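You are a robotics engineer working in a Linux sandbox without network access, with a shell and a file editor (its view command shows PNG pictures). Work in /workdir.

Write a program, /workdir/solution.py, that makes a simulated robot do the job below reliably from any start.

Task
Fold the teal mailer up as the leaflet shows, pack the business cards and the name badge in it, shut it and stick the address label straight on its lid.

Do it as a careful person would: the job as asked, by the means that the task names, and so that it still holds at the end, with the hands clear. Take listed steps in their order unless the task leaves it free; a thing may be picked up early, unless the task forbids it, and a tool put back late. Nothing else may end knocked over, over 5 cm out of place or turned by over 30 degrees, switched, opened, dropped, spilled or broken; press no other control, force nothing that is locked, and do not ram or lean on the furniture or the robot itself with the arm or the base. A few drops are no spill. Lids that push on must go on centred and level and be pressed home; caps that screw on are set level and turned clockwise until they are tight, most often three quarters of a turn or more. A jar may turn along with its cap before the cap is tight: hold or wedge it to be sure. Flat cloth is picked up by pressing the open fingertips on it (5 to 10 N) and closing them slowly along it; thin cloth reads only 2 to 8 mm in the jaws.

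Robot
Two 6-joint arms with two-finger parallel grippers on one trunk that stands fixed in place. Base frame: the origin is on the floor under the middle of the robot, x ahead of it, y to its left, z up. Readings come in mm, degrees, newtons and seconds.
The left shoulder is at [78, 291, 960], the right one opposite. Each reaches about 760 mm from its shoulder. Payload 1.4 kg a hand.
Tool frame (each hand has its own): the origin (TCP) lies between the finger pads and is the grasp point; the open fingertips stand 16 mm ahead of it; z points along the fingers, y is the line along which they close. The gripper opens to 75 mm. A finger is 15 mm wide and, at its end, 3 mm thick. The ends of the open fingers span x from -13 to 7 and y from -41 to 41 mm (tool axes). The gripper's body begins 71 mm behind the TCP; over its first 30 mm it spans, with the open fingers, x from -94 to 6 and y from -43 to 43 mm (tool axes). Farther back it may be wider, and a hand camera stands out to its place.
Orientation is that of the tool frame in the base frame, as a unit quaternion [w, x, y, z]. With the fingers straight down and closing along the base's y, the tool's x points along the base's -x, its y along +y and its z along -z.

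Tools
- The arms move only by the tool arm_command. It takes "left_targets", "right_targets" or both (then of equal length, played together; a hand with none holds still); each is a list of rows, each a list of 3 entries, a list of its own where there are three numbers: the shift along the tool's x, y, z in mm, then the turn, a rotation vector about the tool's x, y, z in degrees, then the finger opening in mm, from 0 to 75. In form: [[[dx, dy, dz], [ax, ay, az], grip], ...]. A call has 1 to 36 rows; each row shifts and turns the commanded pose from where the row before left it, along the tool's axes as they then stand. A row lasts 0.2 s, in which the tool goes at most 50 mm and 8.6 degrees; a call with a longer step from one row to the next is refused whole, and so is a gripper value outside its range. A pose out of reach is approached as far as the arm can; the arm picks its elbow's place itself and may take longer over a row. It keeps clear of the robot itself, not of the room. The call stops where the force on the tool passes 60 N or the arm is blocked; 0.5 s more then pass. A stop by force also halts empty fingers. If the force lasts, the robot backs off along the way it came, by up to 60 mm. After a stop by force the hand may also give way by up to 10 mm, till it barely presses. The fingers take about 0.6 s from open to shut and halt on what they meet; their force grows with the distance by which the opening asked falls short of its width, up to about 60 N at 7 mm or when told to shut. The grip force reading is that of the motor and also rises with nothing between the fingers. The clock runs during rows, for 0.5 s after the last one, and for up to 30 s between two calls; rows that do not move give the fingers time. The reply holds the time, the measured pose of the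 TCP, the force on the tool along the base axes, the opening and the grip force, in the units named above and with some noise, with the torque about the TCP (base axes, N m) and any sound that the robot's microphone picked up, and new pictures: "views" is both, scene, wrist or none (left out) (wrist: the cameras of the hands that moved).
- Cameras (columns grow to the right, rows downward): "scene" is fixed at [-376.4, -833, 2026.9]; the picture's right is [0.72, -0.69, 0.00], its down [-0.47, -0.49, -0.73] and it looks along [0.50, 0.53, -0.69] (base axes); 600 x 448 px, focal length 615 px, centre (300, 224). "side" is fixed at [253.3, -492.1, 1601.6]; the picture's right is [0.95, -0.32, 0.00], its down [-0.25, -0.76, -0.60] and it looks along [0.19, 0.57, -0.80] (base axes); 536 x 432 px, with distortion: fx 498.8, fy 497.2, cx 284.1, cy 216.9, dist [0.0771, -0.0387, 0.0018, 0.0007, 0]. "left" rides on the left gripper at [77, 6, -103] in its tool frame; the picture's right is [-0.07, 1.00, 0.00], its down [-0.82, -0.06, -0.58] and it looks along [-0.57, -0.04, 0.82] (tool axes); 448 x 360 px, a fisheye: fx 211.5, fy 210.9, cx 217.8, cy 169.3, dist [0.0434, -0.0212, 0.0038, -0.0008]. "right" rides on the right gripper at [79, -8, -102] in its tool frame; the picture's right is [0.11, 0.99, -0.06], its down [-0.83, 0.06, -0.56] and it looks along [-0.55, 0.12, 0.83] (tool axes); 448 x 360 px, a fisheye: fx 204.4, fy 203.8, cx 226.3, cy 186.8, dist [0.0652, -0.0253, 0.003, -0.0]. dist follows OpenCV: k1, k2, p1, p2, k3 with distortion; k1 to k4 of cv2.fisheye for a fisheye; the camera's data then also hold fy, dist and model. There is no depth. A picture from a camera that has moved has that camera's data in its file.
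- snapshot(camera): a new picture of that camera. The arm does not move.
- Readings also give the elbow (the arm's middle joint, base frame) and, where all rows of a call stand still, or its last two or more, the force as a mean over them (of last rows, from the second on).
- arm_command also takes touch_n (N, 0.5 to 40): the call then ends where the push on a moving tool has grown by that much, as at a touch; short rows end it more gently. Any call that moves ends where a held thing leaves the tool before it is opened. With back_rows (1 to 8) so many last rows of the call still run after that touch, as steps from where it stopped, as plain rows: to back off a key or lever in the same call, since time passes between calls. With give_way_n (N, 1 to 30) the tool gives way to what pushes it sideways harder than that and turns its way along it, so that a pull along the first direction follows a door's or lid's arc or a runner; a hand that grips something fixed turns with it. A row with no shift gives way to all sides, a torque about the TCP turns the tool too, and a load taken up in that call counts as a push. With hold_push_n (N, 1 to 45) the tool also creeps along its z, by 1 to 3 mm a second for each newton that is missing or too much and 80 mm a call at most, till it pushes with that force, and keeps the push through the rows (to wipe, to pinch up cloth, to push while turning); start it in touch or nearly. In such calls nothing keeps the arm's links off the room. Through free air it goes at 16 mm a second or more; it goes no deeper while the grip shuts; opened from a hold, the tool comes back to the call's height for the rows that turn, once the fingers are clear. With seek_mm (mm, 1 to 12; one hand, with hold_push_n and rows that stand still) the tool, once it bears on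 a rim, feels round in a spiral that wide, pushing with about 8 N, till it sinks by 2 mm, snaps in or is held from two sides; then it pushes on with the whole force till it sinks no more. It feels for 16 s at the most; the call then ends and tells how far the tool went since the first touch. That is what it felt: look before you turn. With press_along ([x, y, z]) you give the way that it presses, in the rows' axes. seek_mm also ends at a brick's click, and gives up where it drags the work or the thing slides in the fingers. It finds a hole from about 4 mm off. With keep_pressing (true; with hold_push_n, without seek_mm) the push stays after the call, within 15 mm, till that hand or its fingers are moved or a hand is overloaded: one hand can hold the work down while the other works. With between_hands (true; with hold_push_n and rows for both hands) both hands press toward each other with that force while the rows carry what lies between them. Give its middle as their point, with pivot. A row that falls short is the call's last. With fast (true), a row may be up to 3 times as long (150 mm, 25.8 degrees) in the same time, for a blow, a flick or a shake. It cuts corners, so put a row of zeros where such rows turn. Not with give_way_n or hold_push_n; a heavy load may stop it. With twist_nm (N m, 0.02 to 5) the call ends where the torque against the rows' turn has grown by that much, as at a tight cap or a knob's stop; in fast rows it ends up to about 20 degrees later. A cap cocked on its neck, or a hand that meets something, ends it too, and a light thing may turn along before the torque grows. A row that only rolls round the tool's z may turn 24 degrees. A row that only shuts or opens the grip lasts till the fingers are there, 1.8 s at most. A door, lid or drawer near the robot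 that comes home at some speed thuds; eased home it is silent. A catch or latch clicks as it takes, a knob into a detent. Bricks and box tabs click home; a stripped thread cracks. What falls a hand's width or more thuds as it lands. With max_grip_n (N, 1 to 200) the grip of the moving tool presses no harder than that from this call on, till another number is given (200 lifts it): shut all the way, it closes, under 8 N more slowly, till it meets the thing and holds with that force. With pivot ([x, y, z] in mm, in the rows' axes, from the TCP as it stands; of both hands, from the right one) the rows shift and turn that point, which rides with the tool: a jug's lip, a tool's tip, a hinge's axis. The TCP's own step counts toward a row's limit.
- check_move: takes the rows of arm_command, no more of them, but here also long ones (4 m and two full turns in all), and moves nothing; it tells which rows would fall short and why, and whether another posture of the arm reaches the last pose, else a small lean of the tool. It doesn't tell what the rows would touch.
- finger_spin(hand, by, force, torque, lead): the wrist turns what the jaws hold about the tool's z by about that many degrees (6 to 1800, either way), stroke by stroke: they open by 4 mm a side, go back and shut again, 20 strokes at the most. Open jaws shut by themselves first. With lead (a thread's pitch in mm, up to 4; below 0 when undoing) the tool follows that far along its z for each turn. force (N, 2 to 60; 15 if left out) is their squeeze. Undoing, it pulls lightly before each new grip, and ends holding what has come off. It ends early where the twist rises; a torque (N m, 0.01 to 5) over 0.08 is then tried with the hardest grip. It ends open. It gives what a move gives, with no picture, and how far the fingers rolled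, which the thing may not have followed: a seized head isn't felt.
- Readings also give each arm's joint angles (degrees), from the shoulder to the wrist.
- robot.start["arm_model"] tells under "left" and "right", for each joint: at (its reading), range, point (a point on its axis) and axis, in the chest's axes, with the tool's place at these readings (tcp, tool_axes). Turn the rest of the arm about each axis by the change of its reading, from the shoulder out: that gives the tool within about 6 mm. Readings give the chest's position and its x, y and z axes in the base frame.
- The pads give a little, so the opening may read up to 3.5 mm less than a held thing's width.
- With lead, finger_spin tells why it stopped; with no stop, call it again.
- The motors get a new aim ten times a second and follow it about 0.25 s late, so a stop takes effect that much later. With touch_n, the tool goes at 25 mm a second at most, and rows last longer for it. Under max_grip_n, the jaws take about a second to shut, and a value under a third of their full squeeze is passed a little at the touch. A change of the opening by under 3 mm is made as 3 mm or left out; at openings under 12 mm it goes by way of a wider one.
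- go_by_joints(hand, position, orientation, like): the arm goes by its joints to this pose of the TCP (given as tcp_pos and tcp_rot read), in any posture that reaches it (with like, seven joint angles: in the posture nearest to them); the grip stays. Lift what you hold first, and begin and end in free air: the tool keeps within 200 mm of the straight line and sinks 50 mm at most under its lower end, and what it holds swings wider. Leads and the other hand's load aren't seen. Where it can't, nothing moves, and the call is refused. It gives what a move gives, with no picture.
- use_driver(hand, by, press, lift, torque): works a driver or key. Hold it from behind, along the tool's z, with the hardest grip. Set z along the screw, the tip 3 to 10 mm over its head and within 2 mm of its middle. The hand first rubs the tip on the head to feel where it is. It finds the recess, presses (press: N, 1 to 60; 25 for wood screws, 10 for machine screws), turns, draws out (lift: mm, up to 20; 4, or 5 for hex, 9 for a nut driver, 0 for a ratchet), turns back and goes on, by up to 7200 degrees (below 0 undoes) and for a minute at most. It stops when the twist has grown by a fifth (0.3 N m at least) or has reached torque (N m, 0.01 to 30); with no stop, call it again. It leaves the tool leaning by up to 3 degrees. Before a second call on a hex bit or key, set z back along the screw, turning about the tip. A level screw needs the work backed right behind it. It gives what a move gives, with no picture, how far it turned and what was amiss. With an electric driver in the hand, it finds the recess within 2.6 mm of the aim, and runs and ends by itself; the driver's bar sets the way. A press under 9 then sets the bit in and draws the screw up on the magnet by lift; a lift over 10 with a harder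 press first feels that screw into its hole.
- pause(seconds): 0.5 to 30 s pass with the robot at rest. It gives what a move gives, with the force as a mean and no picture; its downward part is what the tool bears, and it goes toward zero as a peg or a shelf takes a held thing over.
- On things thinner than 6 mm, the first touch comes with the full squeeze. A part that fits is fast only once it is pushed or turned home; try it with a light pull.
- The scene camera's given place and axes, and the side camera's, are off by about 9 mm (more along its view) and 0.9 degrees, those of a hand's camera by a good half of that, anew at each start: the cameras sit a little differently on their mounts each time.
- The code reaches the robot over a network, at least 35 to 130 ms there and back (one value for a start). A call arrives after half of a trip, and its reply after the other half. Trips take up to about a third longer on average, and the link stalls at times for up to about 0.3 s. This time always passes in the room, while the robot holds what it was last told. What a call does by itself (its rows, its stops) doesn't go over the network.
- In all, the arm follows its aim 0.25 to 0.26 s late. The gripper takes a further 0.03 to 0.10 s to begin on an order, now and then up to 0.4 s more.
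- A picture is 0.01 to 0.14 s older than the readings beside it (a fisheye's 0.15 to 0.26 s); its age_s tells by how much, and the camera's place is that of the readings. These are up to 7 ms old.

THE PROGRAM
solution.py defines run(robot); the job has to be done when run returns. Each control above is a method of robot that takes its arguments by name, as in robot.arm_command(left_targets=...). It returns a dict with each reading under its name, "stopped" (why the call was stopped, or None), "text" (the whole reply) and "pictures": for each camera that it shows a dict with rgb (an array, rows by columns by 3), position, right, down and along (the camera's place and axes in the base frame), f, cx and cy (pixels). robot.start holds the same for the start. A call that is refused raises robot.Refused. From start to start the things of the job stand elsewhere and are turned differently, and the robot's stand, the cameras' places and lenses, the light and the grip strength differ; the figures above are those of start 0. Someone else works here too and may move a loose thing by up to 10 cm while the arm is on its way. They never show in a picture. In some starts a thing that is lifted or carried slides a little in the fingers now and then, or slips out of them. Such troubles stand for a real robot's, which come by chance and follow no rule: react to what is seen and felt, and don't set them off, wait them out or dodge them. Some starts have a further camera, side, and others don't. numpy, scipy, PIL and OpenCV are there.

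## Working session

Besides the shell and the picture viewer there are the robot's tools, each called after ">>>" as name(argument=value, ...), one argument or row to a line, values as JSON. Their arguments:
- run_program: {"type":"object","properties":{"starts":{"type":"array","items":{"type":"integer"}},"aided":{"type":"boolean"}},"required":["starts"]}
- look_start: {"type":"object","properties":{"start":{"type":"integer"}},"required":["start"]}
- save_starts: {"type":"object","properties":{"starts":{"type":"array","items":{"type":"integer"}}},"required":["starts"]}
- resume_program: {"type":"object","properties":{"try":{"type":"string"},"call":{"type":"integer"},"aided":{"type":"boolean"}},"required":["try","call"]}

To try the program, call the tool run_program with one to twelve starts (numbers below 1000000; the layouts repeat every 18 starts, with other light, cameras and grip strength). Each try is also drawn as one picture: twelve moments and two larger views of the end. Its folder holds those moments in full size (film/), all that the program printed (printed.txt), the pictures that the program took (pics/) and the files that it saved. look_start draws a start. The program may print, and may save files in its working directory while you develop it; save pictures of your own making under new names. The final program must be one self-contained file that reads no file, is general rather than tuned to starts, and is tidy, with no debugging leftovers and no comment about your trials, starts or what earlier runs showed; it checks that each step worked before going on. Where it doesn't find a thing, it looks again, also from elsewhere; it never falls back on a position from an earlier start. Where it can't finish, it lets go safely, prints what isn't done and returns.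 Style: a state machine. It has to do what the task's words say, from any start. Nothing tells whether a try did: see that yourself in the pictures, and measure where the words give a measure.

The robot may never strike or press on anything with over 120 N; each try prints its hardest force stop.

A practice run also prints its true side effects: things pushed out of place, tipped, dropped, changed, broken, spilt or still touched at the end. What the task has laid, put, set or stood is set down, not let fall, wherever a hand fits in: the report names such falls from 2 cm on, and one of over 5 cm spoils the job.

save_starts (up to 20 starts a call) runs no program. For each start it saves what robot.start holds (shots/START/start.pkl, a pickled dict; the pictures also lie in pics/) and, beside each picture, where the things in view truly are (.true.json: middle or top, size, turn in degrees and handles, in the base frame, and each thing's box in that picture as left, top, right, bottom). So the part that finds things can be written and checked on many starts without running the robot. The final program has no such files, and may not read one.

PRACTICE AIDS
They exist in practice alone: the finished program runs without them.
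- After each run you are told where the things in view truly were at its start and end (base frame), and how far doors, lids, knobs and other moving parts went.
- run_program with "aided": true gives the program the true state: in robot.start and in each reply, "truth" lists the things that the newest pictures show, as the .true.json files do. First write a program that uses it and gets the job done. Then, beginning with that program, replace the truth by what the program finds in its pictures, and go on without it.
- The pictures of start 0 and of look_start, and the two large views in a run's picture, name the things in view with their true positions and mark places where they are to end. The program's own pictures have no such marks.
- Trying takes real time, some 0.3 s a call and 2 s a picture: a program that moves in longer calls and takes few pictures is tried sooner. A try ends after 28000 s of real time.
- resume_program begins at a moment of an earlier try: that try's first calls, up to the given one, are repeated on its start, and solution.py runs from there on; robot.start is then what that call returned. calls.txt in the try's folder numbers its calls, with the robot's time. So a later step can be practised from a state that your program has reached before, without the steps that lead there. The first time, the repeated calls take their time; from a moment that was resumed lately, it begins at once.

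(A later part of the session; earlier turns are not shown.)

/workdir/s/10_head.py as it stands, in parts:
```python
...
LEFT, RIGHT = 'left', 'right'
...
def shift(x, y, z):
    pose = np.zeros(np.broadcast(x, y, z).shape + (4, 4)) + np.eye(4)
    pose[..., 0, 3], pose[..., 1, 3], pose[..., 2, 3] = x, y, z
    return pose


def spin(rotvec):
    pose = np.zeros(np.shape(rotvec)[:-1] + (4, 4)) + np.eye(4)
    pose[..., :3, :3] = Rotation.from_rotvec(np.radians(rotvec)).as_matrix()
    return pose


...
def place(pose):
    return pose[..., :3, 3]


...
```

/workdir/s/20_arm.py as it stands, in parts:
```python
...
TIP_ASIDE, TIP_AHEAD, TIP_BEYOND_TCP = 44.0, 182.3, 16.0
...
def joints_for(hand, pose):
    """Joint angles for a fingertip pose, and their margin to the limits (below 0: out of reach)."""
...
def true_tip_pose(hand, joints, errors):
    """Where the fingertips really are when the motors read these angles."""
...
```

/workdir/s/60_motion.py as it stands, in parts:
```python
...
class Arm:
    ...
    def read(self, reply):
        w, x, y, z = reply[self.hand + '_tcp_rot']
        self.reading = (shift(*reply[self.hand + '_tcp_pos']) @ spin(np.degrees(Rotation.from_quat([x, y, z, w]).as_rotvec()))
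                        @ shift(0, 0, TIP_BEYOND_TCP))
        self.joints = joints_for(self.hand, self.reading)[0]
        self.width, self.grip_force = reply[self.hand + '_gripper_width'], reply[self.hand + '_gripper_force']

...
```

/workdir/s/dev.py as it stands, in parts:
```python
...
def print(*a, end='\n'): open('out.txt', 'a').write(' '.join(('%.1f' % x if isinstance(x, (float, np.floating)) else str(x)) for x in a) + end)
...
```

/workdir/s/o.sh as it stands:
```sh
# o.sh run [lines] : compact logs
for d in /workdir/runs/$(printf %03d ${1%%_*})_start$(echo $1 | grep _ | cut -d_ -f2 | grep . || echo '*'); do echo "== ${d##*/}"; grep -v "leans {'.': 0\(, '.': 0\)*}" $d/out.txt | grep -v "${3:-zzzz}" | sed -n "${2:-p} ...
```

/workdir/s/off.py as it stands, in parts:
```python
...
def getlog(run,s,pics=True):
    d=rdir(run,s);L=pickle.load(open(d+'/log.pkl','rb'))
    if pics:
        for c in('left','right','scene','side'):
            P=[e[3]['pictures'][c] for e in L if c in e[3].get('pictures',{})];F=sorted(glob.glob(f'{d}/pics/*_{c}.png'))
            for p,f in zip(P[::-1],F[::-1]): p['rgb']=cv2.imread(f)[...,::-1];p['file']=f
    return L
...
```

>>> run_program(
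  starts=[16,10,12,0,7],
  aided=true,
)

```text
start 16: the program ran to its end; ended at 1618 s after 722 calls; force stops 0; side effects: none; picture: runs/098_start16/film.png
truly, at the start (base frame, mm): teal mailer middle [382.0, -102.0, 749.0], turned -94.0 degrees; business cards middle [408.0, -388.0, 757.0], turned -72.0 degrees; teal mailer inside top [386.0, -102.0, 750.0], turned -94.0 degrees; name badge middle [514.0, -302.0, 756.0], turned -98.0 degrees; address label middle [452.0, 235.0, 823.0], turned -63.0 degrees; teal mailer left front ear middle [309.0, 27.0, 749.0], turned to -0.0 degrees (shut 90.0, open 0.0); teal mailer right wall top middle [370.0, -262.0, 749.0], turned to 0.0 degrees (shut 90.0, open 0.0); teal mailer right inner wall middle [368.0, -293.0, 749.0], turned to 0.0 degrees (shut 90.0, open 0.0); teal mailer right front ear middle [291.0, -218.0, 749.0], turned to -0.0 degrees (shut 90.0, open 0.0); teal mailer right outer wall middle [373.0, -231.0, 749.0], turned to 0.0 degrees (shut 90.0, open 0.0); teal mailer front wall middle [299.0, -95.0, 749.0], turned to 0.0 degrees (shut 90.0, open 0.0); teal mailer left outer wall middle [392.0, 28.0, 749.0], turned to 0.0 degrees (shut 90.0, open 0.0); teal mailer left wall top middle [394.0, 59.0, 749.0], turned to 0.0 degrees (shut 90.0, open 0.0); teal mailer right back ear middle [456.0, -230.0, 749.0], turned to 0.0 degrees (shut 90.0, open 0.0); teal mailer left inner wall middle [397.0, 90.0, 749.0], turned to 0.0 degrees (shut 90.0, open 0.0); teal mailer left back ear middle [474.0, 14.0, 749.0], turned to 0.0 degrees (shut 90.0, open 0.0)
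truly, at the end (base frame, mm): teal mailer middle [385.0, -52.0, 749.0], turned -99.0 degrees; business cards middle [389.0, -87.0, 759.0], turned -9.0 degrees; teal mailer inside top [389.0, -53.0, 750.0], turned -99.0 degrees; name badge middle [408.0, -17.0, 758.0], turned 171.0 degrees; address label middle [379.0, -68.0, 807.0], turned -97.0 degrees; teal mailer right wall top middle [370.0, -150.0, 807.0], turned to 95.0 degrees (shut 90.0, open 0.0); name slat middle [307.0, -588.0, 766.0], turned -95.0 degrees; label feeder middle [491.0, 256.0, 785.0], turned -63.0 degrees; name slat middle [347.0, -591.0, 766.0], turned -95.0 degrees; teal mailer right outer wall middle [369.0, -152.0, 778.0], turned to 89.6 degrees (shut 90.0, open 0.0); teal mailer right front ear middle [339.0, -145.0, 777.0], turned to 89.5 degrees (shut 90.0, open 0.0); name slat middle [387.0, -595.0, 766.0], turned -95.0 degrees; teal mailer right inner wall middle [370.0, -147.0, 778.0], turned to 84.3 degrees (shut 90.0, open 0.0); teal mailer right lid wing middle [371.0, -139.0, 784.0], turned to 103.0 degrees (shut 90.0, open 0.0); teal mailer right back ear middle [400.0, -154.0, 776.0], turned to 89.5 degrees (shut 90.0, open 0.0); name slat middle [427.0, -598.0, 766.0], turned -95.0 degrees
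truly, parts that move: teal mailer left front ear turns from 90 (shut) to 0 (open) degrees: -0 at the start, -21.9 to 160.8 on the way, 89.5 at the end; teal mailer right wall top turns from 90 (shut) to 0 (open) degrees: 0 at the start, -0.1 to 103.3 on the way, 95 at the end; teal mailer right inner wall turns from 90 (shut) to 0 (open) degrees: 0 at the start, 0 to 104.5 on the way, 84.3 at the end; teal mailer right front ear turns from 90 (shut) to 0 (open) degrees: -0 at the start, -21.9 to 150.8 on the way, 89.5 at the end; teal mailer right outer wall turns from 90 (shut) to 0 (open) degrees: 0 at the start, 0 to 90.5 on the way, 89.6 at the end; teal mailer front wall turns from 90 (shut) to 0 (open) degrees: 0 at the start, 0 to 146.9 on the way, 89.2 at the end; teal mailer left outer wall turns from 90 (shut) to 0 (open) degrees: 0 at the start, 0 to 90.5 on the way, 89.6 at the end; teal mailer left wall top turns from 90 (shut) to 0 (open) degrees: 0 at the start, -0.3 to 102.3 on the way, 95.7 at the end

start 10: the program ran to its end; ended at 1313 s after 568 calls; force stops 0; side effects: post badge on the floor; picture: runs/098_start10/film.png
truly, at the start (base frame, mm): teal mailer middle [409.0, 124.0, 760.0], turned -37.0 degrees; business cards middle [565.0, -170.0, 769.0], turned 87.0 degrees; teal mailer inside top [411.0, 127.0, 761.0], turned -37.0 degrees; name badge middle [459.0, -226.0, 767.0], turned -128.0 degrees; address label middle [327.0, 411.0, 835.0], turned -78.0 degrees; teal mailer front wall middle [359.0, 56.0, 760.0], turned to 0.0 degrees (shut 90.0, open 0.0); teal mailer left front ear middle [262.0, 130.0, 760.0], turned to -0.0 degrees (shut 90.0, open 0.0); teal mailer left outer wall middle [305.0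, 201.0, 760.0], turned to 0.0 degrees (shut 90.0, open 0.0); teal mailer left wall top middle [279.0, 220.0, 760.0], turned to 0.0 degrees (shut 90.0, open 0.0); teal mailer left inner wall middle [255.0, 238.0, 760.0], turned to 0.0 degrees (shut 90.0, open 0.0); teal mailer left back ear middle [360.0, 263.0, 760.0], turned to 0.0 degrees (shut 90.0, open 0.0); teal mailer right front ear middle [458.0, -16.0, 760.0], turned to -0.0 degrees (shut 90.0, open 0.0); teal mailer back wall middle [459.0, 191.0, 760.0], turned to -0.0 degrees (shut 90.0, open 0.0); teal mailer left lid wing middle [418.0, 327.0, 760.0], turned to 0.0 degrees (shut 90.0, open 0.0); teal mailer right outer wall middle [513.0, 46.0, 760.0], turned to 0.0 degrees (shut 90.0, open 0.0); teal mailer lid middle [508.0, 258.0, 760.0], turned to -0.0 degrees (shut 90.0, open 0.0)
truly, at the end (base frame, mm): teal mailer middle [374.0, -22.0, 760.0], turned -97.0 degrees; business cards middle [373.0, -58.0, 771.0], turned 174.0 degrees; teal mailer inside top [378.0, -23.0, 761.0], turned -97.0 degrees; name badge middle [247.0, -252.0, 17.0], turned -35.0 degrees; address label middle [327.0, 411.0, 834.0], turned -78.0 degrees; label feeder middle [370.0, 421.0, 797.0], turned -78.0 degrees; name slat middle [398.0, -453.0, 776.0], turned -86.0 degrees; name slat middle [435.0, -450.0, 776.0], turned -86.0 degrees; teal mailer right lid wing middle [413.0, -142.0, 874.0], turned to -0.0 degrees (shut 90.0, open 0.0); name slat middle [471.0, -448.0, 776.0], turned -86.0 degrees; slat holder middle [489.0, -447.0, 766.0], turned -86.0 degrees; name slat middle [508.0, -446.0, 776.0], turned -86.0 degrees; teal mailer right wall top middle [363.0, -120.0, 818.0], turned to 91.0 degrees (shut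 90.0, open 0.0); teal mailer left lid wing middle [440.0, 85.0, 874.0], turned to -1.1 degrees (shut 90.0, open 0.0); name slat middle [544.0, -443.0, 776.0], turned -86.0 degrees; teal mailer right outer wall middle [363.0, -122.0, 790.0], turned to 89.6 degrees (shut 90.0, open 0.0)
truly, parts that move: teal mailer front wall turns from 90 (shut) to 0 (open) degrees: 0 at the start, 0 to 145.5 on the way, 89.3 at the end; teal mailer left front ear turns from 90 (shut) to 0 (open) degrees: -0 at the start, -17.7 to 164 on the way, 89.5 at the end; teal mailer left outer wall turns from 90 (shut) to 0 (open) degrees: 0 at the start, 0 to 90.5 on the way, 89.6 at the end; teal mailer left wall top turns from 90 (shut) to 0 (open) degrees: 0 at the start, -0.3 to 102.7 on the way, 96.7 at the end; teal mailer left inner wall turns from 90 (shut) to 0 (open) degrees: 0 at the start, 0 to 105.2 on the way, 83.6 at the end; teal mailer left back ear turns from 90 (shut) to 0 (open) degrees: 0 at the start, -15.8 to 158.5 on the way, 89.5 at the end; teal mailer right front ear turns from 90 (shut) to 0 (open) degrees: -0 at the start, -17.7 to 145.6 on the way, 89.5 at the end; teal mailer back wall turns from 90 (shut) to 0 (open) degrees: -0 at the start, -0 to 90.1 on the way, 89.4 at the end

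start 12: the program ran to its end; ended at 1790 s after 774 calls; force stops 0; side effects: none; picture: runs/098_start12/film.png
truly, at the start (base frame, mm): teal mailer middle [423.0, -19.0, 758.0], turned -85.0 degrees; business cards middle [555.0, -256.0, 767.0], turned -146.0 degrees; teal mailer inside top [427.0, -19.0, 759.0], turned -85.0 degrees; name badge middle [410.0, -282.0, 765.0], turned 55.0 degrees; address label middle [616.0, 239.0, 833.0], turned -124.0 degrees; name slat middle [331.0, -508.0, 774.0], turned -96.0 degrees; name slat middle [369.0, -512.0, 774.0], turned -96.0 degrees; teal mailer left front ear middle [331.0, 96.0, 758.0], turned to -0.0 degrees (shut 90.0, open 0.0); name slat middle [407.0, -516.0, 774.0], turned -96.0 degrees; teal mailer front wall middle [340.0, -26.0, 758.0], turned to 0.0 degrees (shut 90.0, open 0.0); slat holder middle [426.0, -518.0, 764.0], turned -96.0 degrees; name slat middle [445.0, -520.0, 774.0], turned -96.0 degrees; teal mailer left outer wall middle [412.0, 111.0, 758.0], turned to 0.0 degrees (shut 90.0, open 0.0); teal mailer left wall top middle [409.0, 142.0, 758.0], turned to 0.0 degrees (shut 90.0, open 0.0); teal mailer left inner wall middle [407.0, 172.0, 758.0], turned to 0.0 degrees (shut 90.0, open 0.0); name slat middle [483.0, -525.0, 774.0], turned -96.0 degrees
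truly, at the end (base frame, mm): teal mailer middle [382.0, -15.0, 758.0], turned -83.0 degrees; business cards middle [388.0, -52.0, 769.0], turned -173.0 degrees; teal mailer inside top [386.0, -15.0, 759.0], turned -83.0 degrees; name badge middle [393.0, 22.0, 767.0], turned 6.0 degrees; address label middle [380.0, -34.0, 816.0], turned 99.0 degrees; name slat middle [331.0, -508.0, 774.0], turned -96.0 degrees; name slat middle [369.0, -512.0, 774.0], turned -96.0 degrees; name slat middle [407.0, -516.0, 774.0], turned -96.0 degrees; slat holder middle [426.0, -518.0, 764.0], turned -96.0 degrees; name slat middle [445.0, -520.0, 774.0], turned -96.0 degrees; name slat middle [483.0, -525.0, 774.0], turned -96.0 degrees; teal mailer right wall top middle [394.0, -113.0, 816.0], turned to 92.9 degrees (shut 90.0, open 0.0); teal mailer right front ear middle [363.0, -117.0, 786.0], turned to 89.5 degrees (shut 90.0, open 0.0); name slat middle [521.0, -529.0, 774.0], turned -96.0 degrees; teal mailer right outer wall middle [394.0, -116.0, 787.0], turned to 89.6 degrees (shut 90.0, open 0.0); teal mailer left wall top middle [371.0, 83.0, 816.0], turned to 96.4 degrees (shut 90.0, open 0.0)
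truly, parts that move: teal mailer left front ear turns from 90 (shut) to 0 (open) degrees: -0 at the start, -21.5 to 167.4 on the way, 89.5 at the end; teal mailer front wall turns from 90 (shut) to 0 (open) degrees: 0 at the start, 0 to 146.8 on the way, 89.4 at the end; teal mailer left outer wall turns from 90 (shut) to 0 (open) degrees: 0 at the start, 0 to 90.5 on the way, 89.6 at the end; teal mailer left wall top turns from 90 (shut) to 0 (open) degrees: 0 at the start, -0.2 to 102.7 on the way, 96.4 at the end; teal mailer left inner wall turns from 90 (shut) to 0 (open) degrees: 0 at the start, 0 to 105.7 on the way, 83.4 at the end; teal mailer right front ear turns from 90 (shut) to 0 (open) degrees: -0 at the start, -21.5 to 167.8 on the way, 89.5 at the end; teal mailer right inner wall turns from 90 (shut) to 0 (open) degrees: 0 at the start, 0 to 105.1 on the way, 86.9 at the end; teal mailer right wall top turns from 90 (shut) to 0 (open) degrees: 0 at the start, 0 to 102.6 on the way, 92.9 at the end

start 0: the program ran to its end; ended at 1453 s after 671 calls; force stops 0; side effects: none; picture: runs/098_start0/film.png
truly, at the start (base frame, mm): teal mailer middle [529.0, 61.0, 751.0], turned 86.0 degrees; business cards middle [401.0, -236.0, 759.0], turned -143.0 degrees; teal mailer inside top [525.0, 62.0, 752.0], turned 86.0 degrees; name badge middle [709.0, -113.0, 758.0], turned -91.0 degrees; address label middle [389.0, 375.0, 825.0], turned -94.0 degrees; teal mailer left lid wing middle [354.0, -42.0, 751.0], turned to 0.0 degrees (shut 90.0, open 0.0); teal mailer tuck flap middle [283.0, 76.0, 751.0], turned to -0.0 degrees (shut 90.0, open 0.0); teal mailer right lid wing middle [368.0, 186.0, 751.0], turned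 to 0.0 degrees (shut 90.0, open 0.0); teal mailer lid middle [363.0, 72.0, 751.0], turned to -0.0 degrees (shut 90.0, open 0.0); teal mailer left back ear middle [439.0, -56.0, 751.0], turned to 0.0 degrees (shut 90.0, open 0.0); teal mailer right back ear middle [454.0, 189.0, 751.0], turned to 0.0 degrees (shut 90.0, open 0.0); teal mailer back wall middle [445.0, 67.0, 751.0], turned to -0.0 degrees (shut 90.0, open 0.0); teal mailer left outer wall middle [521.0, -68.0, 751.0], turned to -0.0 degrees (shut 90.0, open 0.0); teal mailer left wall top middle [519.0, -100.0, 751.0], turned to 0.0 degrees (shut 90.0, open 0.0); teal mailer left inner wall middle [517.0, -130.0, 751.0], turned to 0.0 degrees (shut 90.0, open 0.0); label feeder middle [433.0, 372.0, 787.0], turned -94.0 degrees
truly, at the end (base frame, mm): teal mailer middle [385.0, -101.0, 751.0], turned -96.0 degrees; business cards middle [390.0, -136.0, 761.0], turned 174.0 degrees; teal mailer inside top [389.0, -101.0, 752.0], turned -96.0 degrees; name badge middle [405.0, -65.0, 760.0], turned 174.0 degrees; address label middle [373.0, -120.0, 808.0], turned -104.0 degrees; teal mailer left wall top middle [396.0, -3.0, 809.0], turned to 95.6 degrees (shut 90.0, open 0.0); teal mailer right wall top middle [374.0, -199.0, 809.0], turned to 92.9 degrees (shut 90.0, open 0.0); teal mailer lid middle [385.0, -101.0, 807.0], turned to 91.4 degrees (shut 90.0, open 0.0); teal mailer left lid wing middle [394.0, -14.0, 786.0], turned to 102.9 degrees (shut 90.0, open 0.0); teal mailer right lid wing middle [375.0, -188.0, 786.0], turned to 102.9 degrees (shut 90.0, open 0.0); teal mailer left inner wall middle [395.0, -5.0, 780.0], turned to 84.4 degrees (shut 90.0, open 0.0); teal mailer left outer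 wall middle [396.0, 0.0, 780.0], turned to 89.6 degrees (shut 90.0, open 0.0); teal mailer right inner wall middle [374.0, -196.0, 780.0], turned to 87.0 degrees (shut 90.0, open 0.0); teal mailer right back ear middle [404.0, -202.0, 778.0], turned to 89.5 degrees (shut 90.0, open 0.0); teal mailer right outer wall middle [374.0, -201.0, 780.0], turned to 89.6 degrees (shut 90.0, open 0.0); teal mailer left back ear middle [426.0, -6.0, 778.0], turned to 89.5 degrees (shut 90.0, open 0.0)
truly, parts that move: teal mailer left lid wing turns from 90 (shut) to 0 (open) degrees: 0 at the start, -4.9 to 172 on the way, 102.9 at the end; teal mailer tuck flap turns from 90 (shut) to 0 (open) degrees: -0 at the start, -1.4 to 113.9 on the way, 88.1 at the end; teal mailer right lid wing turns from 90 (shut) to 0 (open) degrees: 0 at the start, 0 to 172 on the way, 102.9 at the end; teal mailer lid turns from 90 (shut) to 0 (open) degrees: -0 at the start, -17.1 to 91.5 on the way, 91.4 at the end; teal mailer left back ear turns from 90 (shut) to 0 (open) degrees: 0 at the start, -21.9 to 153.4 on the way, 89.5 at the end; teal mailer right back ear turns from 90 (shut) to 0 (open) degrees: 0 at the start, -21.9 to 155.4 on the way, 89.5 at the end; teal mailer back wall turns from 90 (shut) to 0 (open) degrees: -0 at the start, -0.1 to 149.6 on the way, 90.7 at the end; teal mailer left outer wall turns from 90 (shut) to 0 (open) degrees: -0 at the start, -0.6 to 90.5 on the way, 89.6 at the end

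start 7: the program ran to its end; ended at 534 s after 257 calls; force stops 0; side effects: none; picture: runs/098_start7/film.png
truly, at the start (base frame, mm): teal mailer middle [468.0, 7.0, 760.0], turned -81.0 degrees; business cards middle [363.0, -247.0, 768.0], turned -74.0 degrees; teal mailer inside top [472.0, 7.0, 761.0], turned -81.0 degrees; name badge middle [630.0, -266.0, 768.0], turned -122.0 degrees; address label middle [525.0, 267.0, 835.0], turned -57.0 degrees; teal mailer left front ear middle [368.0, 116.0, 760.0], turned to -0.0 degrees (shut 90.0, open 0.0); name slat middle [428.0, -494.0, 776.0], turned -87.0 degrees; teal mailer front wall middle [385.0, -6.0, 760.0], turned to 0.0 degrees (shut 90.0, open 0.0); name slat middle [465.0, -492.0, 776.0], turned -87.0 degrees; teal mailer left outer wall middle [448.0, 135.0, 760.0], turned to 0.0 degrees (shut 90.0, open 0.0); teal mailer left wall top middle [444.0, 166.0, 760.0], turned to 0.0 degrees (shut 90.0, open 0.0); teal mailer left inner wall middle [439.0, 197.0, 760.0], turned to 0.0 degrees (shut 90.0, open 0.0); name slat middle [502.0, -489.0, 776.0], turned -87.0 degrees; slat holder middle [520.0, -488.0, 766.0], turned -87.0 degrees; teal mailer right front ear middle [405.0, -127.0, 760.0], turned to -0.0 degrees (shut 90.0, open 0.0); name slat middle [539.0, -487.0, 776.0], turned -87.0 degrees
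truly, at the end (base frame, mm): teal mailer middle [372.0, -1.0, 760.0], turned -87.0 degrees; business cards middle [406.0, -296.0, 768.0], turned -133.0 degrees; teal mailer inside top [376.0, -1.0, 761.0], turned -87.0 degrees; name badge middle [652.0, -259.0, 768.0], turned -112.0 degrees; address label middle [525.0, 267.0, 835.0], turned -57.0 degrees; teal mailer right lid wing middle [547.0, -106.0, 760.0], turned to 0.0 degrees (shut 90.0, open 0.0); teal mailer right back ear middle [461.0, -119.0, 760.0], turned to 0.1 degrees (shut 90.0, open 0.0); teal mailer right inner wall middle [383.0, -193.0, 760.0], turned to -0.0 degrees (shut 90.0, open 0.0); teal mailer right wall top middle [381.0, -162.0, 760.0], turned to 0.0 degrees (shut 90.0, open 0.0); teal mailer right outer wall middle [380.0, -131.0, 760.0], turned to 0.0 degrees (shut 90.0, open 0.0); teal mailer tuck flap middle [619.0, 13.0, 760.0], turned to -0.0 degrees (shut 90.0, open 0.0); teal mailer lid middle [539.0, 8.0, 760.0], turned to 0.0 degrees (shut 90.0, open 0.0); teal mailer back wall middle [456.0, 4.0, 760.0], turned to -0.0 degrees (shut 90.0, open 0.0); name slat middle [613.0, -483.0, 776.0], turned -87.0 degrees; name slat middle [576.0, -485.0, 776.0], turned -87.0 degrees; name slat middle [539.0, -487.0, 776.0], turned -87.0 degrees
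truly, parts that move: teal mailer left front ear turns from 90 (shut) to 0 (open) degrees: -0 at the start, -21 to -0 on the way, -8.9 at the end; teal mailer front wall turns from 90 (shut) to 0 (open) degrees: 0 at the start, 0 to 146.6 on the way, 87.4 at the end; teal mailer left outer wall turns from 90 (shut) to 0 (open) degrees: 0 at the start, 0 to 0.4 on the way, 0 at the end; teal mailer left wall top turns from 90 (shut) to 0 (open) degrees: 0 at the start, 0 to 0 on the way, -0 at the end; teal mailer left inner wall turns from 90 (shut) to 0 (open) degrees: 0 at the start, 0 to 0 on the way, -0 at the end; teal mailer right front ear turns from 90 (shut) to 0 (open) degrees: -0 at the start, -21 to -0 on the way, -8.9 at the end; teal mailer left back ear turns from 90 (shut) to 0 (open) degrees: 0 at the start, 0 to 0.4 on the way, 0.4 at the end; teal mailer right inner wall turns from 90 (shut) to 0 (open) degrees: 0 at the start, 0 to 0 on the way, -0 at the end
```

```bash
cd /workdir/s && cat > q.sh <<'EOF'
# short log: no step lines, no leans; states only when they change
sh /workdir/s/o.sh $1 | grep -v "^ *site\|easiest\|^ *\.[0-9]\|leans" | sed -n "${2:-p}" | awk '/^#/{ if ($3==p && NF==3) {print $1; next}; p=$3; if (NF==3) {print $1, $3; next} } {print}' | tr '\n' '|' | sed 's/ *| */|/g;s/,7[456][0-9]\//\//g' | cut -c1-${3:-4500}; echo
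EOF
sh q.sh 98_7; sh q.sh 98_10 '/pack/,$p' 1500; sh q.sh 98_0 '/take_label/,$p'; sh q.sh 98_12 '/take_label/,$p'; sh q.sh 98_16 '/take_label/,$p'
```

```text
== 098_start7|#0 survey|M 465,5/-81 edge [262.2 462.6 759.6] 3.3|#144 lay_out_blank|aside business cards [ 485 -320 777.6] 5.0 53.6|!#154 stop row 15 (right hand): the held thing left the tool|T 386,-15/-90|#172|T 370,-5/-87|#184|T 369,-4/-87 fr=68|#200|#200 fold_front|T 370,-3/-87 fr=88 lfe=-9 rfe=-9|#215|#215 fold_back|~#219 name badge [ 644 -247 768] -112 0|fold_back: the name badge moved|#222|T 370,-3/-87 lfe=0|M [-1.1 -0.5 0 ] ?0.00 lfe=-10|~#231 name badge [ 668 -255 768] -114 0|~#234 name badge [ 686 -261 768] -114 0|~#246 name badge [ 672 -259 768] -112 0|!#246 stop row 21 (right hand): the arm was blocked (hand on something outside)|fold_back: stopped in row 21 (right hand): the arm was blocked (hand on something outside); the commanded pose is now the measured one|#246|~#247 name badge [ 653 -259 768] -112 0|!#247 right hand out of reach, approached as far as the arm can: row 8 (row 8: joint 3 at its end (1 is at the shoul|fold_back: a pose was out of reach|#247|!#249 right hand out of reach, approached as far as the arm can: row 1 (row 1: joint 3 at its end (1 is at the shoul|fold_back: a pose was out of reach|#249|!#250 right hand out of reach, approached as far as the arm can: row 3 (row 3: joint 3 at its end (1 is at the shoul|fold_back: a pose was out of reach|#250|!#251 right hand out of reach, approached as far as the arm can: row 2 (row 2: joint 3, 4 at its end (1 is at the sh|fold_back: a pose was out of reach|#251|!#252 right hand out of reach, approached as far as the arm can: row 3 (row 3: joint 3, 4 at its end (1 is at the sh|fold_back: a pose was out of reach|#252|!#253 right hand out of reach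, approached as far as the arm can: row 1 (row 1: joint 3, 4 at its end (1 is at the sh|fold_back: a pose was out of reach|#253|!#254 right hand out of reach, approached as far as the arm can: row 1 (row 1: joint 3, 4 at its end (1 is at the sh|fold_back: a pose was out of reach|Not done: fold back, fold ears, fold sides, pack, fold wings, fold flap, shut, take label, stick label, press label, inspect|!#255 right hand out of reach, approached as far as the arm can: row 1 (row 1: joint 3, 4 at its end (1 is at the sh|letting go: a pose was out of reach|!#257 right hand out of reach, approached as far as the arm can: row 1 (row 1: joint 3, 4 at its end (1 is at the sh|letting go: a pose was out of reach|#257 t534 real 417 cpu 38|

#436 pack|T 376,-20/-97|T 376,-20/-97 ri=89|#454|#457|pack: no name badge to be seen|#468|T 376,-20/-96|M [-0.9 0.2 -0.4] ?0.04|pack: no name badge to be seen|#484|T 376,-20/-96|M [-1.5 -0.3 -0.1] ?0.04|pack: no name badge to be seen|#499|T 376,-20/-96|M [-1.4 0.3 -0.2] ?0.05|pack: no name badge to be seen|#515|T 376,-20/-96|M [-1.1 0.1 -0.2] ?0.05|pack: no name badge to be seen|#530|T 376,-20/-96|M [-1.7 0.4 -0 ] ?0.05|pack: no name badge to be seen|#545|T 376,-20/-96|M [-1.7 0.4 -0.1] ?0.05|pack: no name badge to be seen|Not done: pack, fold wings, fold flap, shut, take label, stick label, press label, inspect|T 376,-20/-97|#568 t1313 real 1315 cpu 142|

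#608 take_label|label -75 -1 [ 0 1419.2] 22.9|#617 stick_label|~#618 address label [ 384 -114 867] -108 36|T 382,-104/-95 fl=88 li=92|M [-2.3 1.3 0.3] ?0.01 LID=86|~#626 address label [ 374 -122 815] -103 4|#631 press_label|#647 inspect|inspect: no address label to be seen|#661|T 383,-103/-96 li=84|M [-1 -0.5 -0.1] ?0.00 LID=85 lw=79|T 383,-103/-96|M [-0.2 0.5 0.1] ?0.00 LID=85 lw=79|askew -7.8 [ 17.8 -19.3 59.6]|#671 t1453 real 1609 cpu 73|

#606 take_label|label 60 -1 [727.8 23.3] 16.7|#615 stick_label|~#616 address label [375 -30 869] 106 36|T 379,-16/-82 li=92|#631 press_label|press_label: no address label to be seen|#642|T 381,-15/-84 li=83|M [-0.7 -0 0.3] ?0.00 LID=85 lw=79|press_label: no address label to be seen|#657|T 381,-15/-84|M [-1.4 -1 0.3] ?0.00 LID=85 lw=77|press_label: no address label to be seen|#672|T 382,-15/-83 ri=92|M [-1.7 0 0.1] ?0.00 LID=85 lw=77|press_label: no address label to be seen|#689|T 381,-15/-83 ri=87|M [-1.3 0 0.1] ?0.00 LID=85 lw=78 rw=97|press_label: no address label to be seen|#704|T 381,-15/-84|M [-0.3 -0.2 0.3] ?0.00 LID=85 lw=77 rw=97|press_label: no address label to be seen|#722|T 381,-15/-83|M [-1 -0.3 0.1] ?0.00 LID=85 lw=77|press_label: no address label to be seen|#737|T 381,-15/-83|M [-1.9 0.3 0.1] ?0.00 LID=85 lw=77|press_label: no address label to be seen|#753|T 381,-15/-83|M [-1.3 -0.7 -0.1] ?0.00 LID=85 lw=78|press_label: no address label to be seen|Not done: press label, inspect|T 381,-15/-84|M [-1.1 -0.1 0.5] ?0.00 LID=85 lw=77|#774 t1790 real 1806 cpu 107|

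#556 take_label|label -60 -1 [ 0 1331.3] 10.5|~#564 address label [446 244 881] -80 59|#565 stick_label|~#566 address label [390 -66 862] -103 37|T 390,-48/-97 li=92 ri=84|#578 press_label|press_label: no address label to be seen|#591|T 389,-47/-98 li=84|M [-1.2 -0.7 -0.1] ?0.00 LID=85 lw=78|press_label: no address label to be seen|#606|T 389,-47/-98|M [-1.7 -0.1 0.1] ?0.00 LID=85 lw=77 rw=78|press_label: no address label to be seen|#621|T 389,-47/-98|M [-0.8 -0.6 -0.4] ?0.00 LID=84 lw=78 rw=77|press_label: no address label to be seen|#638|T 389,-47/-98|M [-0.7 -0.7 -0.1] ?0.00 LID=85 lw=78 rw=78|press_label: no address label to be seen|#653|T 389,-47/-98|M [-0.9 -0.1 0.1] ?0.00 LID=85 lw=77 rw=78|press_label: no address label to be seen|#671|T 389,-47/-98 li=92|M [-0.7 -0.7 -0.2] ?0.00 LID=85 lw=77 rw=108|press_label: no address label to be seen|#686|T 389,-47/-98 li=84|M [-1.2 -0.2 0.1] ?0.00 LID=85 lw=78|press_label: no address label to be seen|#701|T 389,-47/-98|M [-1 -0.7 -0.1] ?0.00 LID=85 lw=78|press_label: no address label to be seen|Not done: press label, inspect|T 389,-47/-98|M [-1.4 0.1 -0.1] ?0.00 LID=84 lw=78|#722 t1618 real 1667 cpu 105|
```

```bash
cd /workdir/s && sh q.sh 98_10 '1,/pack/p' 3000; python3 - <<'EOF'
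exec(open('offd.py').read())
L=getlog(98,10)
last=None
for e in L:
    for t in e[3].get('truth',[]):
        if t['name']=='name badge':
            c=tuple(np.int32(t['centre']))
            if c!=last: print(e[0],c,end='; ')
            last=c; n=e[0]
print('last seen',n)
EOF
cat sh.py | head -20
```

```text
== 098_start10|#0 survey|M 410,126/-36 edge [225.5 502 761.2] 4.0|#146 lay_out_blank|~#150 business cards [ 616 -186 769] 87 0|lay_out_blank: the business cards moved|#151|T 410,126/-36|M [-0.5 0.7 0 ] ?0.00 lfe=5|~#165 business cards [ 527 -198 769] 89 0|~#169 business cards [ 435 -193 769] 90 0|~#169 name badge [ 388 -235 767] -90 0|~#173 business cards [ 404 -215 769] 95 0|~#173 name badge [ 359 -244 767] -85 0|~#179 business cards [ 322 -240 769] 91 0|~#179 name badge [ 247 -252 17] -35 0|!#179 heard: thud|lay_out_blank: the business cards cannot be picked up|#179|T 410,126/-36 lfe=5|aside business cards [ 575 -275 779.2] 10.6 50.7|T 348,54/-85|#215|T 350,49/-85 fr=69 lfe=0|#230|#230 fold_front|T 350,51/-85 fr=88 lfe=-6 rfe=-6|#245|#245 fold_back|T 345,36/-78 ba=44|#267|T 351,49/-76 fr=82 ba=90 LID=6|#283|#283 fold_ears|T 395,1/-98 rfe=3|T 395,3/-98 ba=82 lfe=98 lbe=94 rfe=-6|M [-1.3 -0.3 -0.1] ?0.00 lbe=86|#309|T 394,71/-82|T 393,72/-81 rfe=90 rbe=90|M [-1.4 1.3 -0.1] ?0.02 rfe=84|#337|#337 fold_sides|T 394,74/-81 ba=90 rbe=95|#349|!#376 heard: click, click|T 383,100/-84 fr=86 rfe=85 ro=90 rt=91 ri=93|#387|T 396,-1/-98 fr=90 rfe=90 rbe=90|!#425 heard: click, click|T 376,-20/-96 lfe=90 lbe=90 lo=90 lt=97 li=84|#436|#436 pack|

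0 (np.int32(459), np.int32(-226), np.int32(767)); 169 (np.int32(388), np.int32(-235), np.int32(767)); 173 (np.int32(359), np.int32(-244), np.int32(767)); 179 (np.int32(247), np.int32(-252), np.int32(17)); last seen 568
# sh.py run start cam scale cols crop calls...
from off import *
run,s,cam,sc,cols,crop=sys.argv[1:7];L=getlog(int(run),int(s));C=[]
for a in sys.argv[7:]: C+=list(range(*map(int,a.split(':')))) if ':' in a else [int(a)]
ims=[]
for e in L:
    for c,p in e[3].get('pictures',{}).items():
        if e[0] in C and (c==cam or cam=='hand' and c in HANDS):
            im=p['rgb']
            if crop[0]=='@':
                *xyz,r=map(float,crop[1:].split(','));q=np.array([p['right'],p['down'],p['along']])@(np.array(xyz)-p['position']);u=Camera(p).project(np.array(xyz)) if c in HANDS else q[:2]/q[2]*p['f']+[p['cx'],p['cy']];r*=p['f']/norm(q);im=cv2.resize(cv2.getRectSubPix(np.ascontiguousarray(im),(int(2*r),int(1.6*r)),tuple(u)),(200,160),interpolation=cv2.INTER_CUBIC)
            elif crop!='-': x0,y0,x1,y1=map(int,crop.split(','));im=im[y0:y1,x0:x1]
            im=np.uint8(255*(im/max(np.percentile(im,99.5),1)).clip(0,1)**.7)
            im=cv2.resize(im,None,fx=float(sc),fy=float(sc),interpolation=cv2.INTER_CUBIC);cv2.putText(im,str(e[0]),(2,12),0,.45,(255,255,0));ims.append(im)
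tile(ims,int(cols))
```

```bash
cd /workdir/s && cat offd.py; sh o.sh 98_10 | grep easiest | head -14 | tr '\n' '|' | sed 's/ *easiest//g'; echo; sh o.sh 98_7 | sed -n '/fold_back/,/!#246/p' | cut -c1-60| tr '\n' '|' | sed 's/  */ /g'; cat > pos.py <<'EOF'
exec(open('offd.py').read())
run,s,h,a,b=sys.argv[1:6];L=getlog(int(run),int(s))
for e in L:
    if int(a)<=e[0]<=int(b) and h+'_tcp_pos' in e[3] and (e[1]!='arm_command' or h+'_targets' in e[2]):
        if e[1]=='snapshot': print(e[0],'snap',end='|'); continue
        r=e[3];w,x,y,z=r[h+'_tcp_rot'];P=shift(*r[h+'_tcp_pos'])@spin(np.degrees(Rotation.from_quat([x,y,z,w]).as_rotvec()))@shift(0,0,TIP_BEYOND_TCP);j=joints_for(h,P)[0]
        T=true_tip_pose(h,j,e[4][h][4]);print(e[0],'%d,%d,%d'%tuple(place(T)),'e%d,%d,%d'%tuple(place(T-e[4][h][2]).round()),'tilt%d'%np.degrees(np.arccos(-T[2,2])),'w%.0f'%r[h+'_gripper_width'],*([np.int32(j)] if len(sys.argv)>6 else []),end='|')
print()
EOF
echo; python3 pos.py 98 7 right 216 250 j
```

```text
# exec(open('offd.py').read()): modules + dev helpers in one namespace
exec(open('/workdir/s/off.py').read())
_src=open('/workdir/s/dev.py').read();exec(_src[:_src.index("@hook(Job, 'advance')")].replace("def print(","def print_("))
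TAP=None
def job_at(run,s,call=None,k=None):
    S=pickle.load(open(rdir(run,s)+'/states.pkl','rb'))[0];e=S[k] if k is not None else [e for e in S if e[1]==call][-1]
    j=_U(io.BytesIO(zlib.decompress(e[3]))).load();j.bench.set_clutter(j.bench.clutter);return j
def why(j,sc,F):
    t,le=j.worker.judge_at_mailer(sc,F);o=[round(float(t)),'site',int(j.site_costs(F[None])[0])]
    for h,l in le.items():
        P,g=key_ways(sc,h);q,m=joints_for(h,F@P@turn(Y,l));c,r=body_spheres(h,q,g);D=j.bench.distance(c,(MAILER,)+ITEMS)-r;a,b=np.unravel_index(D.argmin(),D.shape);k=m.argmin()
        o+=['|',h[0],'lean',int(l),'margin',int(m.min()),np.int32(q[k]),'gap',int(D.min()),'s%d'%b,np.int32(c[a,b])]
    print(*o)
def cases(pat='*'): return [c for f in sorted(glob.glob(f'/workdir/w/cases/{pat}.pkl'),key=lambda f:int(os.path.basename(f).split('_')[0])) for c in pickle.load(open(f,'rb'))]
def case_views(c):
    V=[]
    for f,lens,pose,white,hand,joints in c['views']:
        rgb=cv2.imread(f)[...,::-1];v=View(dict(lens,rgb=rgb,position=place(pose),along=pose[:3,2],right=pose[:3,0]),white);v.hand=hand;v.joints=joints;v.rgb=rgb;V.append(v)
    return V
def drawn(v,*ms,crop=(40,0,408,250),k=1):
    im=np.uint8(255*(v.colour/1.15).clip(0,1)**.75);im=cv2.resize(im,None,fx=k,fy=k,interpolation=cv2.INTER_CUBIC)
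    for m,col in zip(ms,((255,0,0),(255,255,0))):
        for x,y in ((v.project(m.edges()[0])+.5)*k-.5).round().astype(int):
            if 0<=y<im.shape[0] and 0<=x<im.shape[1]: im[y,x]=col
    return im[int(crop[1]*k):int(crop[3]*k),int(crop[0]*k):int(crop[2]*k)]
 1 0.0 0| 13 133.9 6| 1 2.0 2.0| 2 45.4 1| 33 49.4 5.0| 0 54.6 0| 68 22.2 5.0| 2 42.6 1| 78 11.2 6.6| 0 0.0 0| 0 0.0 0|
#215 t443 fold_back| site 0 [369.1 -2.8 760.7] -86.9 0.0 [ 0 130.1]| easiest 3 1.0 1| ~#219 name badge [ 644 -247 768] -112 0|fold_back: the name badge moved|#222 t459 fold_back| T 370,-3,761/-87 lfe=0| M [-1.1 -0.5 0 ] ?0.00 lfe=-10| site 0 [368.6 -3.1 760.7] -86.9 0.0 [ 0 129.7]| easiest 12 38.8 6| easiest 1 2.0 2.0| ~#231 name badge [ 668 -255 768] -114 0| ~#234 name badge [ 686 -261 768] -114 0| easiest 12 222.7 6| easiest 10 3.2 3.2| ~#246 name badge [ 672 -259 768] -112 0| !#246 stop row 21 (right hand): the arm was blocked (hand o|fold_back: stopped in row 21 (right hand): the arm was block|#246 t517 fold_back| ~#247 name badge [ 653 -259 768] -112 0| !#247 right hand out of reach, approached as far as the arm|fold_back: a pose was out of reach|#247 t520 fold_back| !#249 right hand out of reach, approached as far as the arm|fold_back: a pose was out of reach|#249 t524 fold_back| !#250 right hand out of reach, approached as far as the arm|fold_back: a pose was out of reach|#250 t525 fold_back| !#251 right hand out of reach, approached as far as the arm|fold_back: a pose was out of reach|#251 t526 fold_back| !#252 right hand out of reach, approached as far as the arm|fold_back: a pose was out of reach|#252 t528 fold_back| !#253 right hand out of reach, approached as far as the arm|fold_back: a pose was out of reach|#253 t529 fold_back| !#254 right hand out of reach, approached as far as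 the arm|fold_back: a pose was out of reach|Not done: fold back, fold ears, fold sides, pack, fold wings| !#255 right hand out of reach, approached as far as the arm|letting go: a pose was out of reach| !#257 right hand out of reach, approached as far as the arm|letting go: a pose was out of reach|#257 t534 real 417 cpu 38|
217 604,-292,839 e1,-1,1 tilt25 w75 [-11  72  27  74  63  77]|219 606,-267,785 e-24,0,-26 tilt27 w61 [ -2  81  13  75  61 -57]|220 617,-267,799 e-13,0,-12 tilt29 w61 [ -2  80  13  73  61 -58]|221 616,-265,796 e-14,2,-15 tilt29 w61 [ -1  77  19  70  61 -58]|223 585,-284,828 e-20,1,-23 tilt27 w61 [ -4  72  21  79  61 -60]|224 441,-124,934 e-1,0,-1 tilt38 w75 [ 6 48 56 82 49 22]|229 619,-244,845 e1,-1,-1 tilt29 w75 [ 16  72  26  69 114 -73]|231 643,-240,783 e-19,2,-27 tilt15 w0 [ 0 80 18 68 85 83]|232 644,-242,783 e-18,-1,-27 tilt15 w0 [ 0 80 18 67 85 83]|233 645,-242,784 e-17,0,-26 tilt15 w0 [ 0 80 16 68 86 83]|234 572,-252,813 e0,-2,-3 tilt14 w0 [ 0 49 70 47 86 82]|235 526,-278,831 e-3,1,-2 tilt26 w75 [-12  48  74  54  61  79]|237 636,-283,800 e-20,-1,-30 tilt24 w75 [ -9  81  18  74  64 103]|239 625,-284,926 e2,0,-3 tilt30 w75 [-11  60  34  72  61 101]|241 625,-285,842 e-18,3,-26 tilt28 w75 [-11  77  18  78  60  96]|243 713,-263,831 e11,-3,20 tilt33 w0 [-2 75 25 48 84 83]|244 703,-258,808 e1,2,-2 tilt29 w0 [-1 78 22 51 85 83]|245 695,-258,791 e-8,2,-20 tilt27 w0 [-1 80 19 54 85 83]|246 680,-258,787 e67,8,-29 tilt23 w0 [-2 80 19 58 83 83]|247 651,-259,783 e-10,2,-61 tilt17 w0 [-2 80 18 65 83 83]|248 633,-264,844 e-5,-2,3 tilt15 w0 [-2 73 18 74 83 82]|249 634,-266,847 e212,-129,-112 tilt16 w75 [-2 71 21 72 83 82]|250 623,-240,881 e192,-122,-62 tilt18 w75 [-1 69 18 76 80 73]|
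```

```bash
cd /workdir/s && sed -n '1,9p' 20_arm.py; sed -n '/^def link_frames/,/^def joint_torques/p' 20_arm.py; python3 - <<'EOF'
exec(open('offd.py').read())
L=getlog(98,7)
for e in L:
    if e[0] in (217,219,223,224,229,231,235,237,239,241,243,244,246,247,249,250): print(e[0],e[3]['right_joint angles'],e[3]['right_elbow'],e[3]['right_force'],np.int32(joints_for(RIGHT,e[4][RIGHT][0])[0]),[v for k,v in e[3].items() if 'reach' in k][:e[0]==249])
EOF
python3 sh.py 98 7 right 1 2 - 238 240 >/dev/null; ls ../runs/098_start7/film | tail -3
```

```text
# ------------------------------------------------------------------------------------ the arms

SHOULDER = {LEFT: np.array([60, 300, 959.9]), RIGHT: np.array([60, -300, 959.9])}
LINKS = np.array([20.0, 264.0, 252.24, 74.0])
ELBOW_BEND = 13.76
TIP_ASIDE, TIP_AHEAD, TIP_BEYOND_TCP = 44.0, 182.3, 16.0
JOINT_LOW = np.array([-148.0, -88, ELBOW_BEND + 4, -88, 2, -118])
JOINT_HIGH = np.array([173.0, 118, 175, 88, 178, 118])
JOINT_AXIS = (Z, Y, Y, Y, X, Z)
def link_frames(hand, joints):
    """Frames of the six links and, last, of the fingertips: (..., 7, 4, 4)."""
    q, s = np.moveaxis(np.asarray(joints, float), -1, 0), SIDE[hand]
    steps = (shift(*SHOULDER[hand]) @ turn(Z, s * q[0]), shift(LINKS[0], 0, 0) @ turn(Y, q[1]),
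             shift(0, 0, LINKS[1]) @ turn(Y, q[2] - ELBOW_BEND),
             shift(0, 0, LINKS[2]) @ turn(Y, q[3] + ELBOW_BEND),
             shift(0, 0, LINKS[3]) @ turn(X, s * (q[4] - 90)), turn(Z, s * q[5]),
             shift(TIP_ASIDE, 0, TIP_AHEAD))
    return np.stack(list(itertools.accumulate(steps, np.matmul)), -3)


def tip_pose(hand, joints):
    return link_frames(hand, joints)[..., 6, :, :]


def joints_for(hand, pose):
    """Joint angles for a fingertip pose, and their margin to the limits (below 0: out of reach)."""
    wrist = place(pose @ shift(-TIP_ASIDE, 0, -TIP_AHEAD)) - SHOULDER[hand]
    heading = atan(wrist[..., 1], wrist[..., 0])
    local = turn(Z, -heading) @ pose
    pitch = atan(local[..., 0, 2], local[..., 2, 2]) % 360
    swing = -np.degrees(np.arcsin(np.clip(local[..., 1, 2], -1, 1)))
    roll = atan(local[..., 1, 0], local[..., 1, 1])
    out = np.hypot(wrist[..., 0], wrist[..., 1]) - LINKS[0] - LINKS[3] * sin(pitch)
    up = wrist[..., 2] - LINKS[3] * cos(pitch)
    span = np.hypot(out, up)
    cosine = (span ** 2 - LINKS[1] ** 2 - LINKS[2] ** 2) / (2 * LINKS[1] * LINKS[2])
    elbow = np.degrees(np.arccos(np.clip(cosine, -1, 1)))
    lift = atan(out, up) - atan(LINKS[2] * sin(elbow), LINKS[1] + LINKS[2] * cos(elbow))
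    s = SIDE[hand]
    joints = np.stack([s * heading, lift, elbow + ELBOW_BEND, pitch - lift - elbow - ELBOW_BEND,
                       90 + s * swing, s * roll], -1)
    margin = np.minimum(joints - JOINT_LOW, JOINT_HIGH - joints).min(-1)
    return joints, margin - np.maximum(span - LINKS[1] - LINKS[2], 0)


def joint_torques(hand, frames, point, force):
217 [-12.0, 72.2, 0.0, 27.8, 74.8, 63.1, 77.1] [325.0, -356.0, 1041.0] [-4.8, 1.8, -0.9] [-11  71  28  73  63  77] []
219 [-2.2, 79.9, 0.0, 17.0, 73.6, 62.0, -57.3] [340.0, -311.0, 1006.0] [1.0, 0.1, 0.7] [ -1  79  18  72  61 -57] []
223 [-4.1, 72.4, 0.0, 22.2, 79.1, 61.5, -60.4] [330.9, -319.1, 1040.1] [4.0, -0.6, -0.2] [ -4  73  18  81  61 -60] []
224 [6.2, 48.1, 0.0, 56.4, 82.6, 49.4, 22.7] [274.9, -277.2, 1135.8] [1.1, 0.1, -0.5] [ 6 47 56 82 49 22] []
229 [16.9, 72.8, 0.0, 26.4, 69.4, 114.5, -73.5] [320.9, -220.9, 1038.1] [2.8, 0.3, -0.6] [ 17  73  26  69 114 -73] []
231 [0.2, 79.8, 0.0, 19.1, 67.7, 85.7, 83.5] [340.1, -299.0, 1006.9] [-0.8, 0.6, 0.1] [ 0 80 18 67 85 83] []
235 [-12.7, 48.9, 0.0, 74.8, 54.8, 61.6, 79.8] [274.1, -348.1, 1133.0] [-2.5, 0.7, 0.6] [-12  48  74  54  61  79] []
237 [-9.9, 82.3, 0.0, 15.8, 75.6, 64.8, 103.7] [337.1, -348.1, 995.0] [-1.3, -0.2, 1.2] [ -9  80  18  74  64 104] []
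239 [-11.2, 60.0, 0.0, 34.4, 72.5, 61.4, 101.6] [303.8, -348.2, 1092.0] [1.5, -0.6, 0.4] [-11  58  35  72  61 101] []
241 [-11.7, 77.9, 0.0, 17.5, 78.9, 60.1, 96.7] [331.9, -356.1, 1014.9] [-1.7, 0.3, 0.6] [-11  77  18  78  60  96] []
243 [-2.2, 86.2, 0.0, 2.5, 59.8, 84.7, 83.4] [343.0, -311.0, 977.9] [5.5, -0.6, 2.3] [-1 70 37 41 85 83] []
244 [-1.6, 86.5, 0.0, 5.1, 60.5, 85.3, 83.8] [342.9, -308.1, 976.0] [6.2, -0.2, 1.7] [-1 69 38 40 85 84] []
246 [-2.1, 86.3, 0.0, 8.1, 64.1, 83.5, 83.7] [342.9, -310.8, 977.0] [0.7, -0.3, 0.4] [-2 57 54 52 86 82] []
247 [-2.3, 85.8, 0.0, 7.8, 71.6, 83.6, 83.5] [343.2, -310.9, 979.0] [8.6, -0.2, 1.3] [-2 66 35 57 83 83] []
249 [-2.9, 78.4, 0.0, 7.9, 80.0, 83.9, 82.2] [338.0, -313.9, 1013.2] [6.3, 0.1, 2.8] [ 9 37 61 81 58  3] ['row 1 (row 1: joint 3 at its end (1 is at the shoulder); short by 12.0 mm and 3.0 degrees)']
250 [-1.4, 74.7, 0.0, 8.0, 82.0, 80.2, 73.9] [334.9, -307.0, 1030.1] [3.9, -0.5, 1.8] [ 9 42 58 81 55 18] []
09_346s.png
10_451s.png
11_534s.png
```

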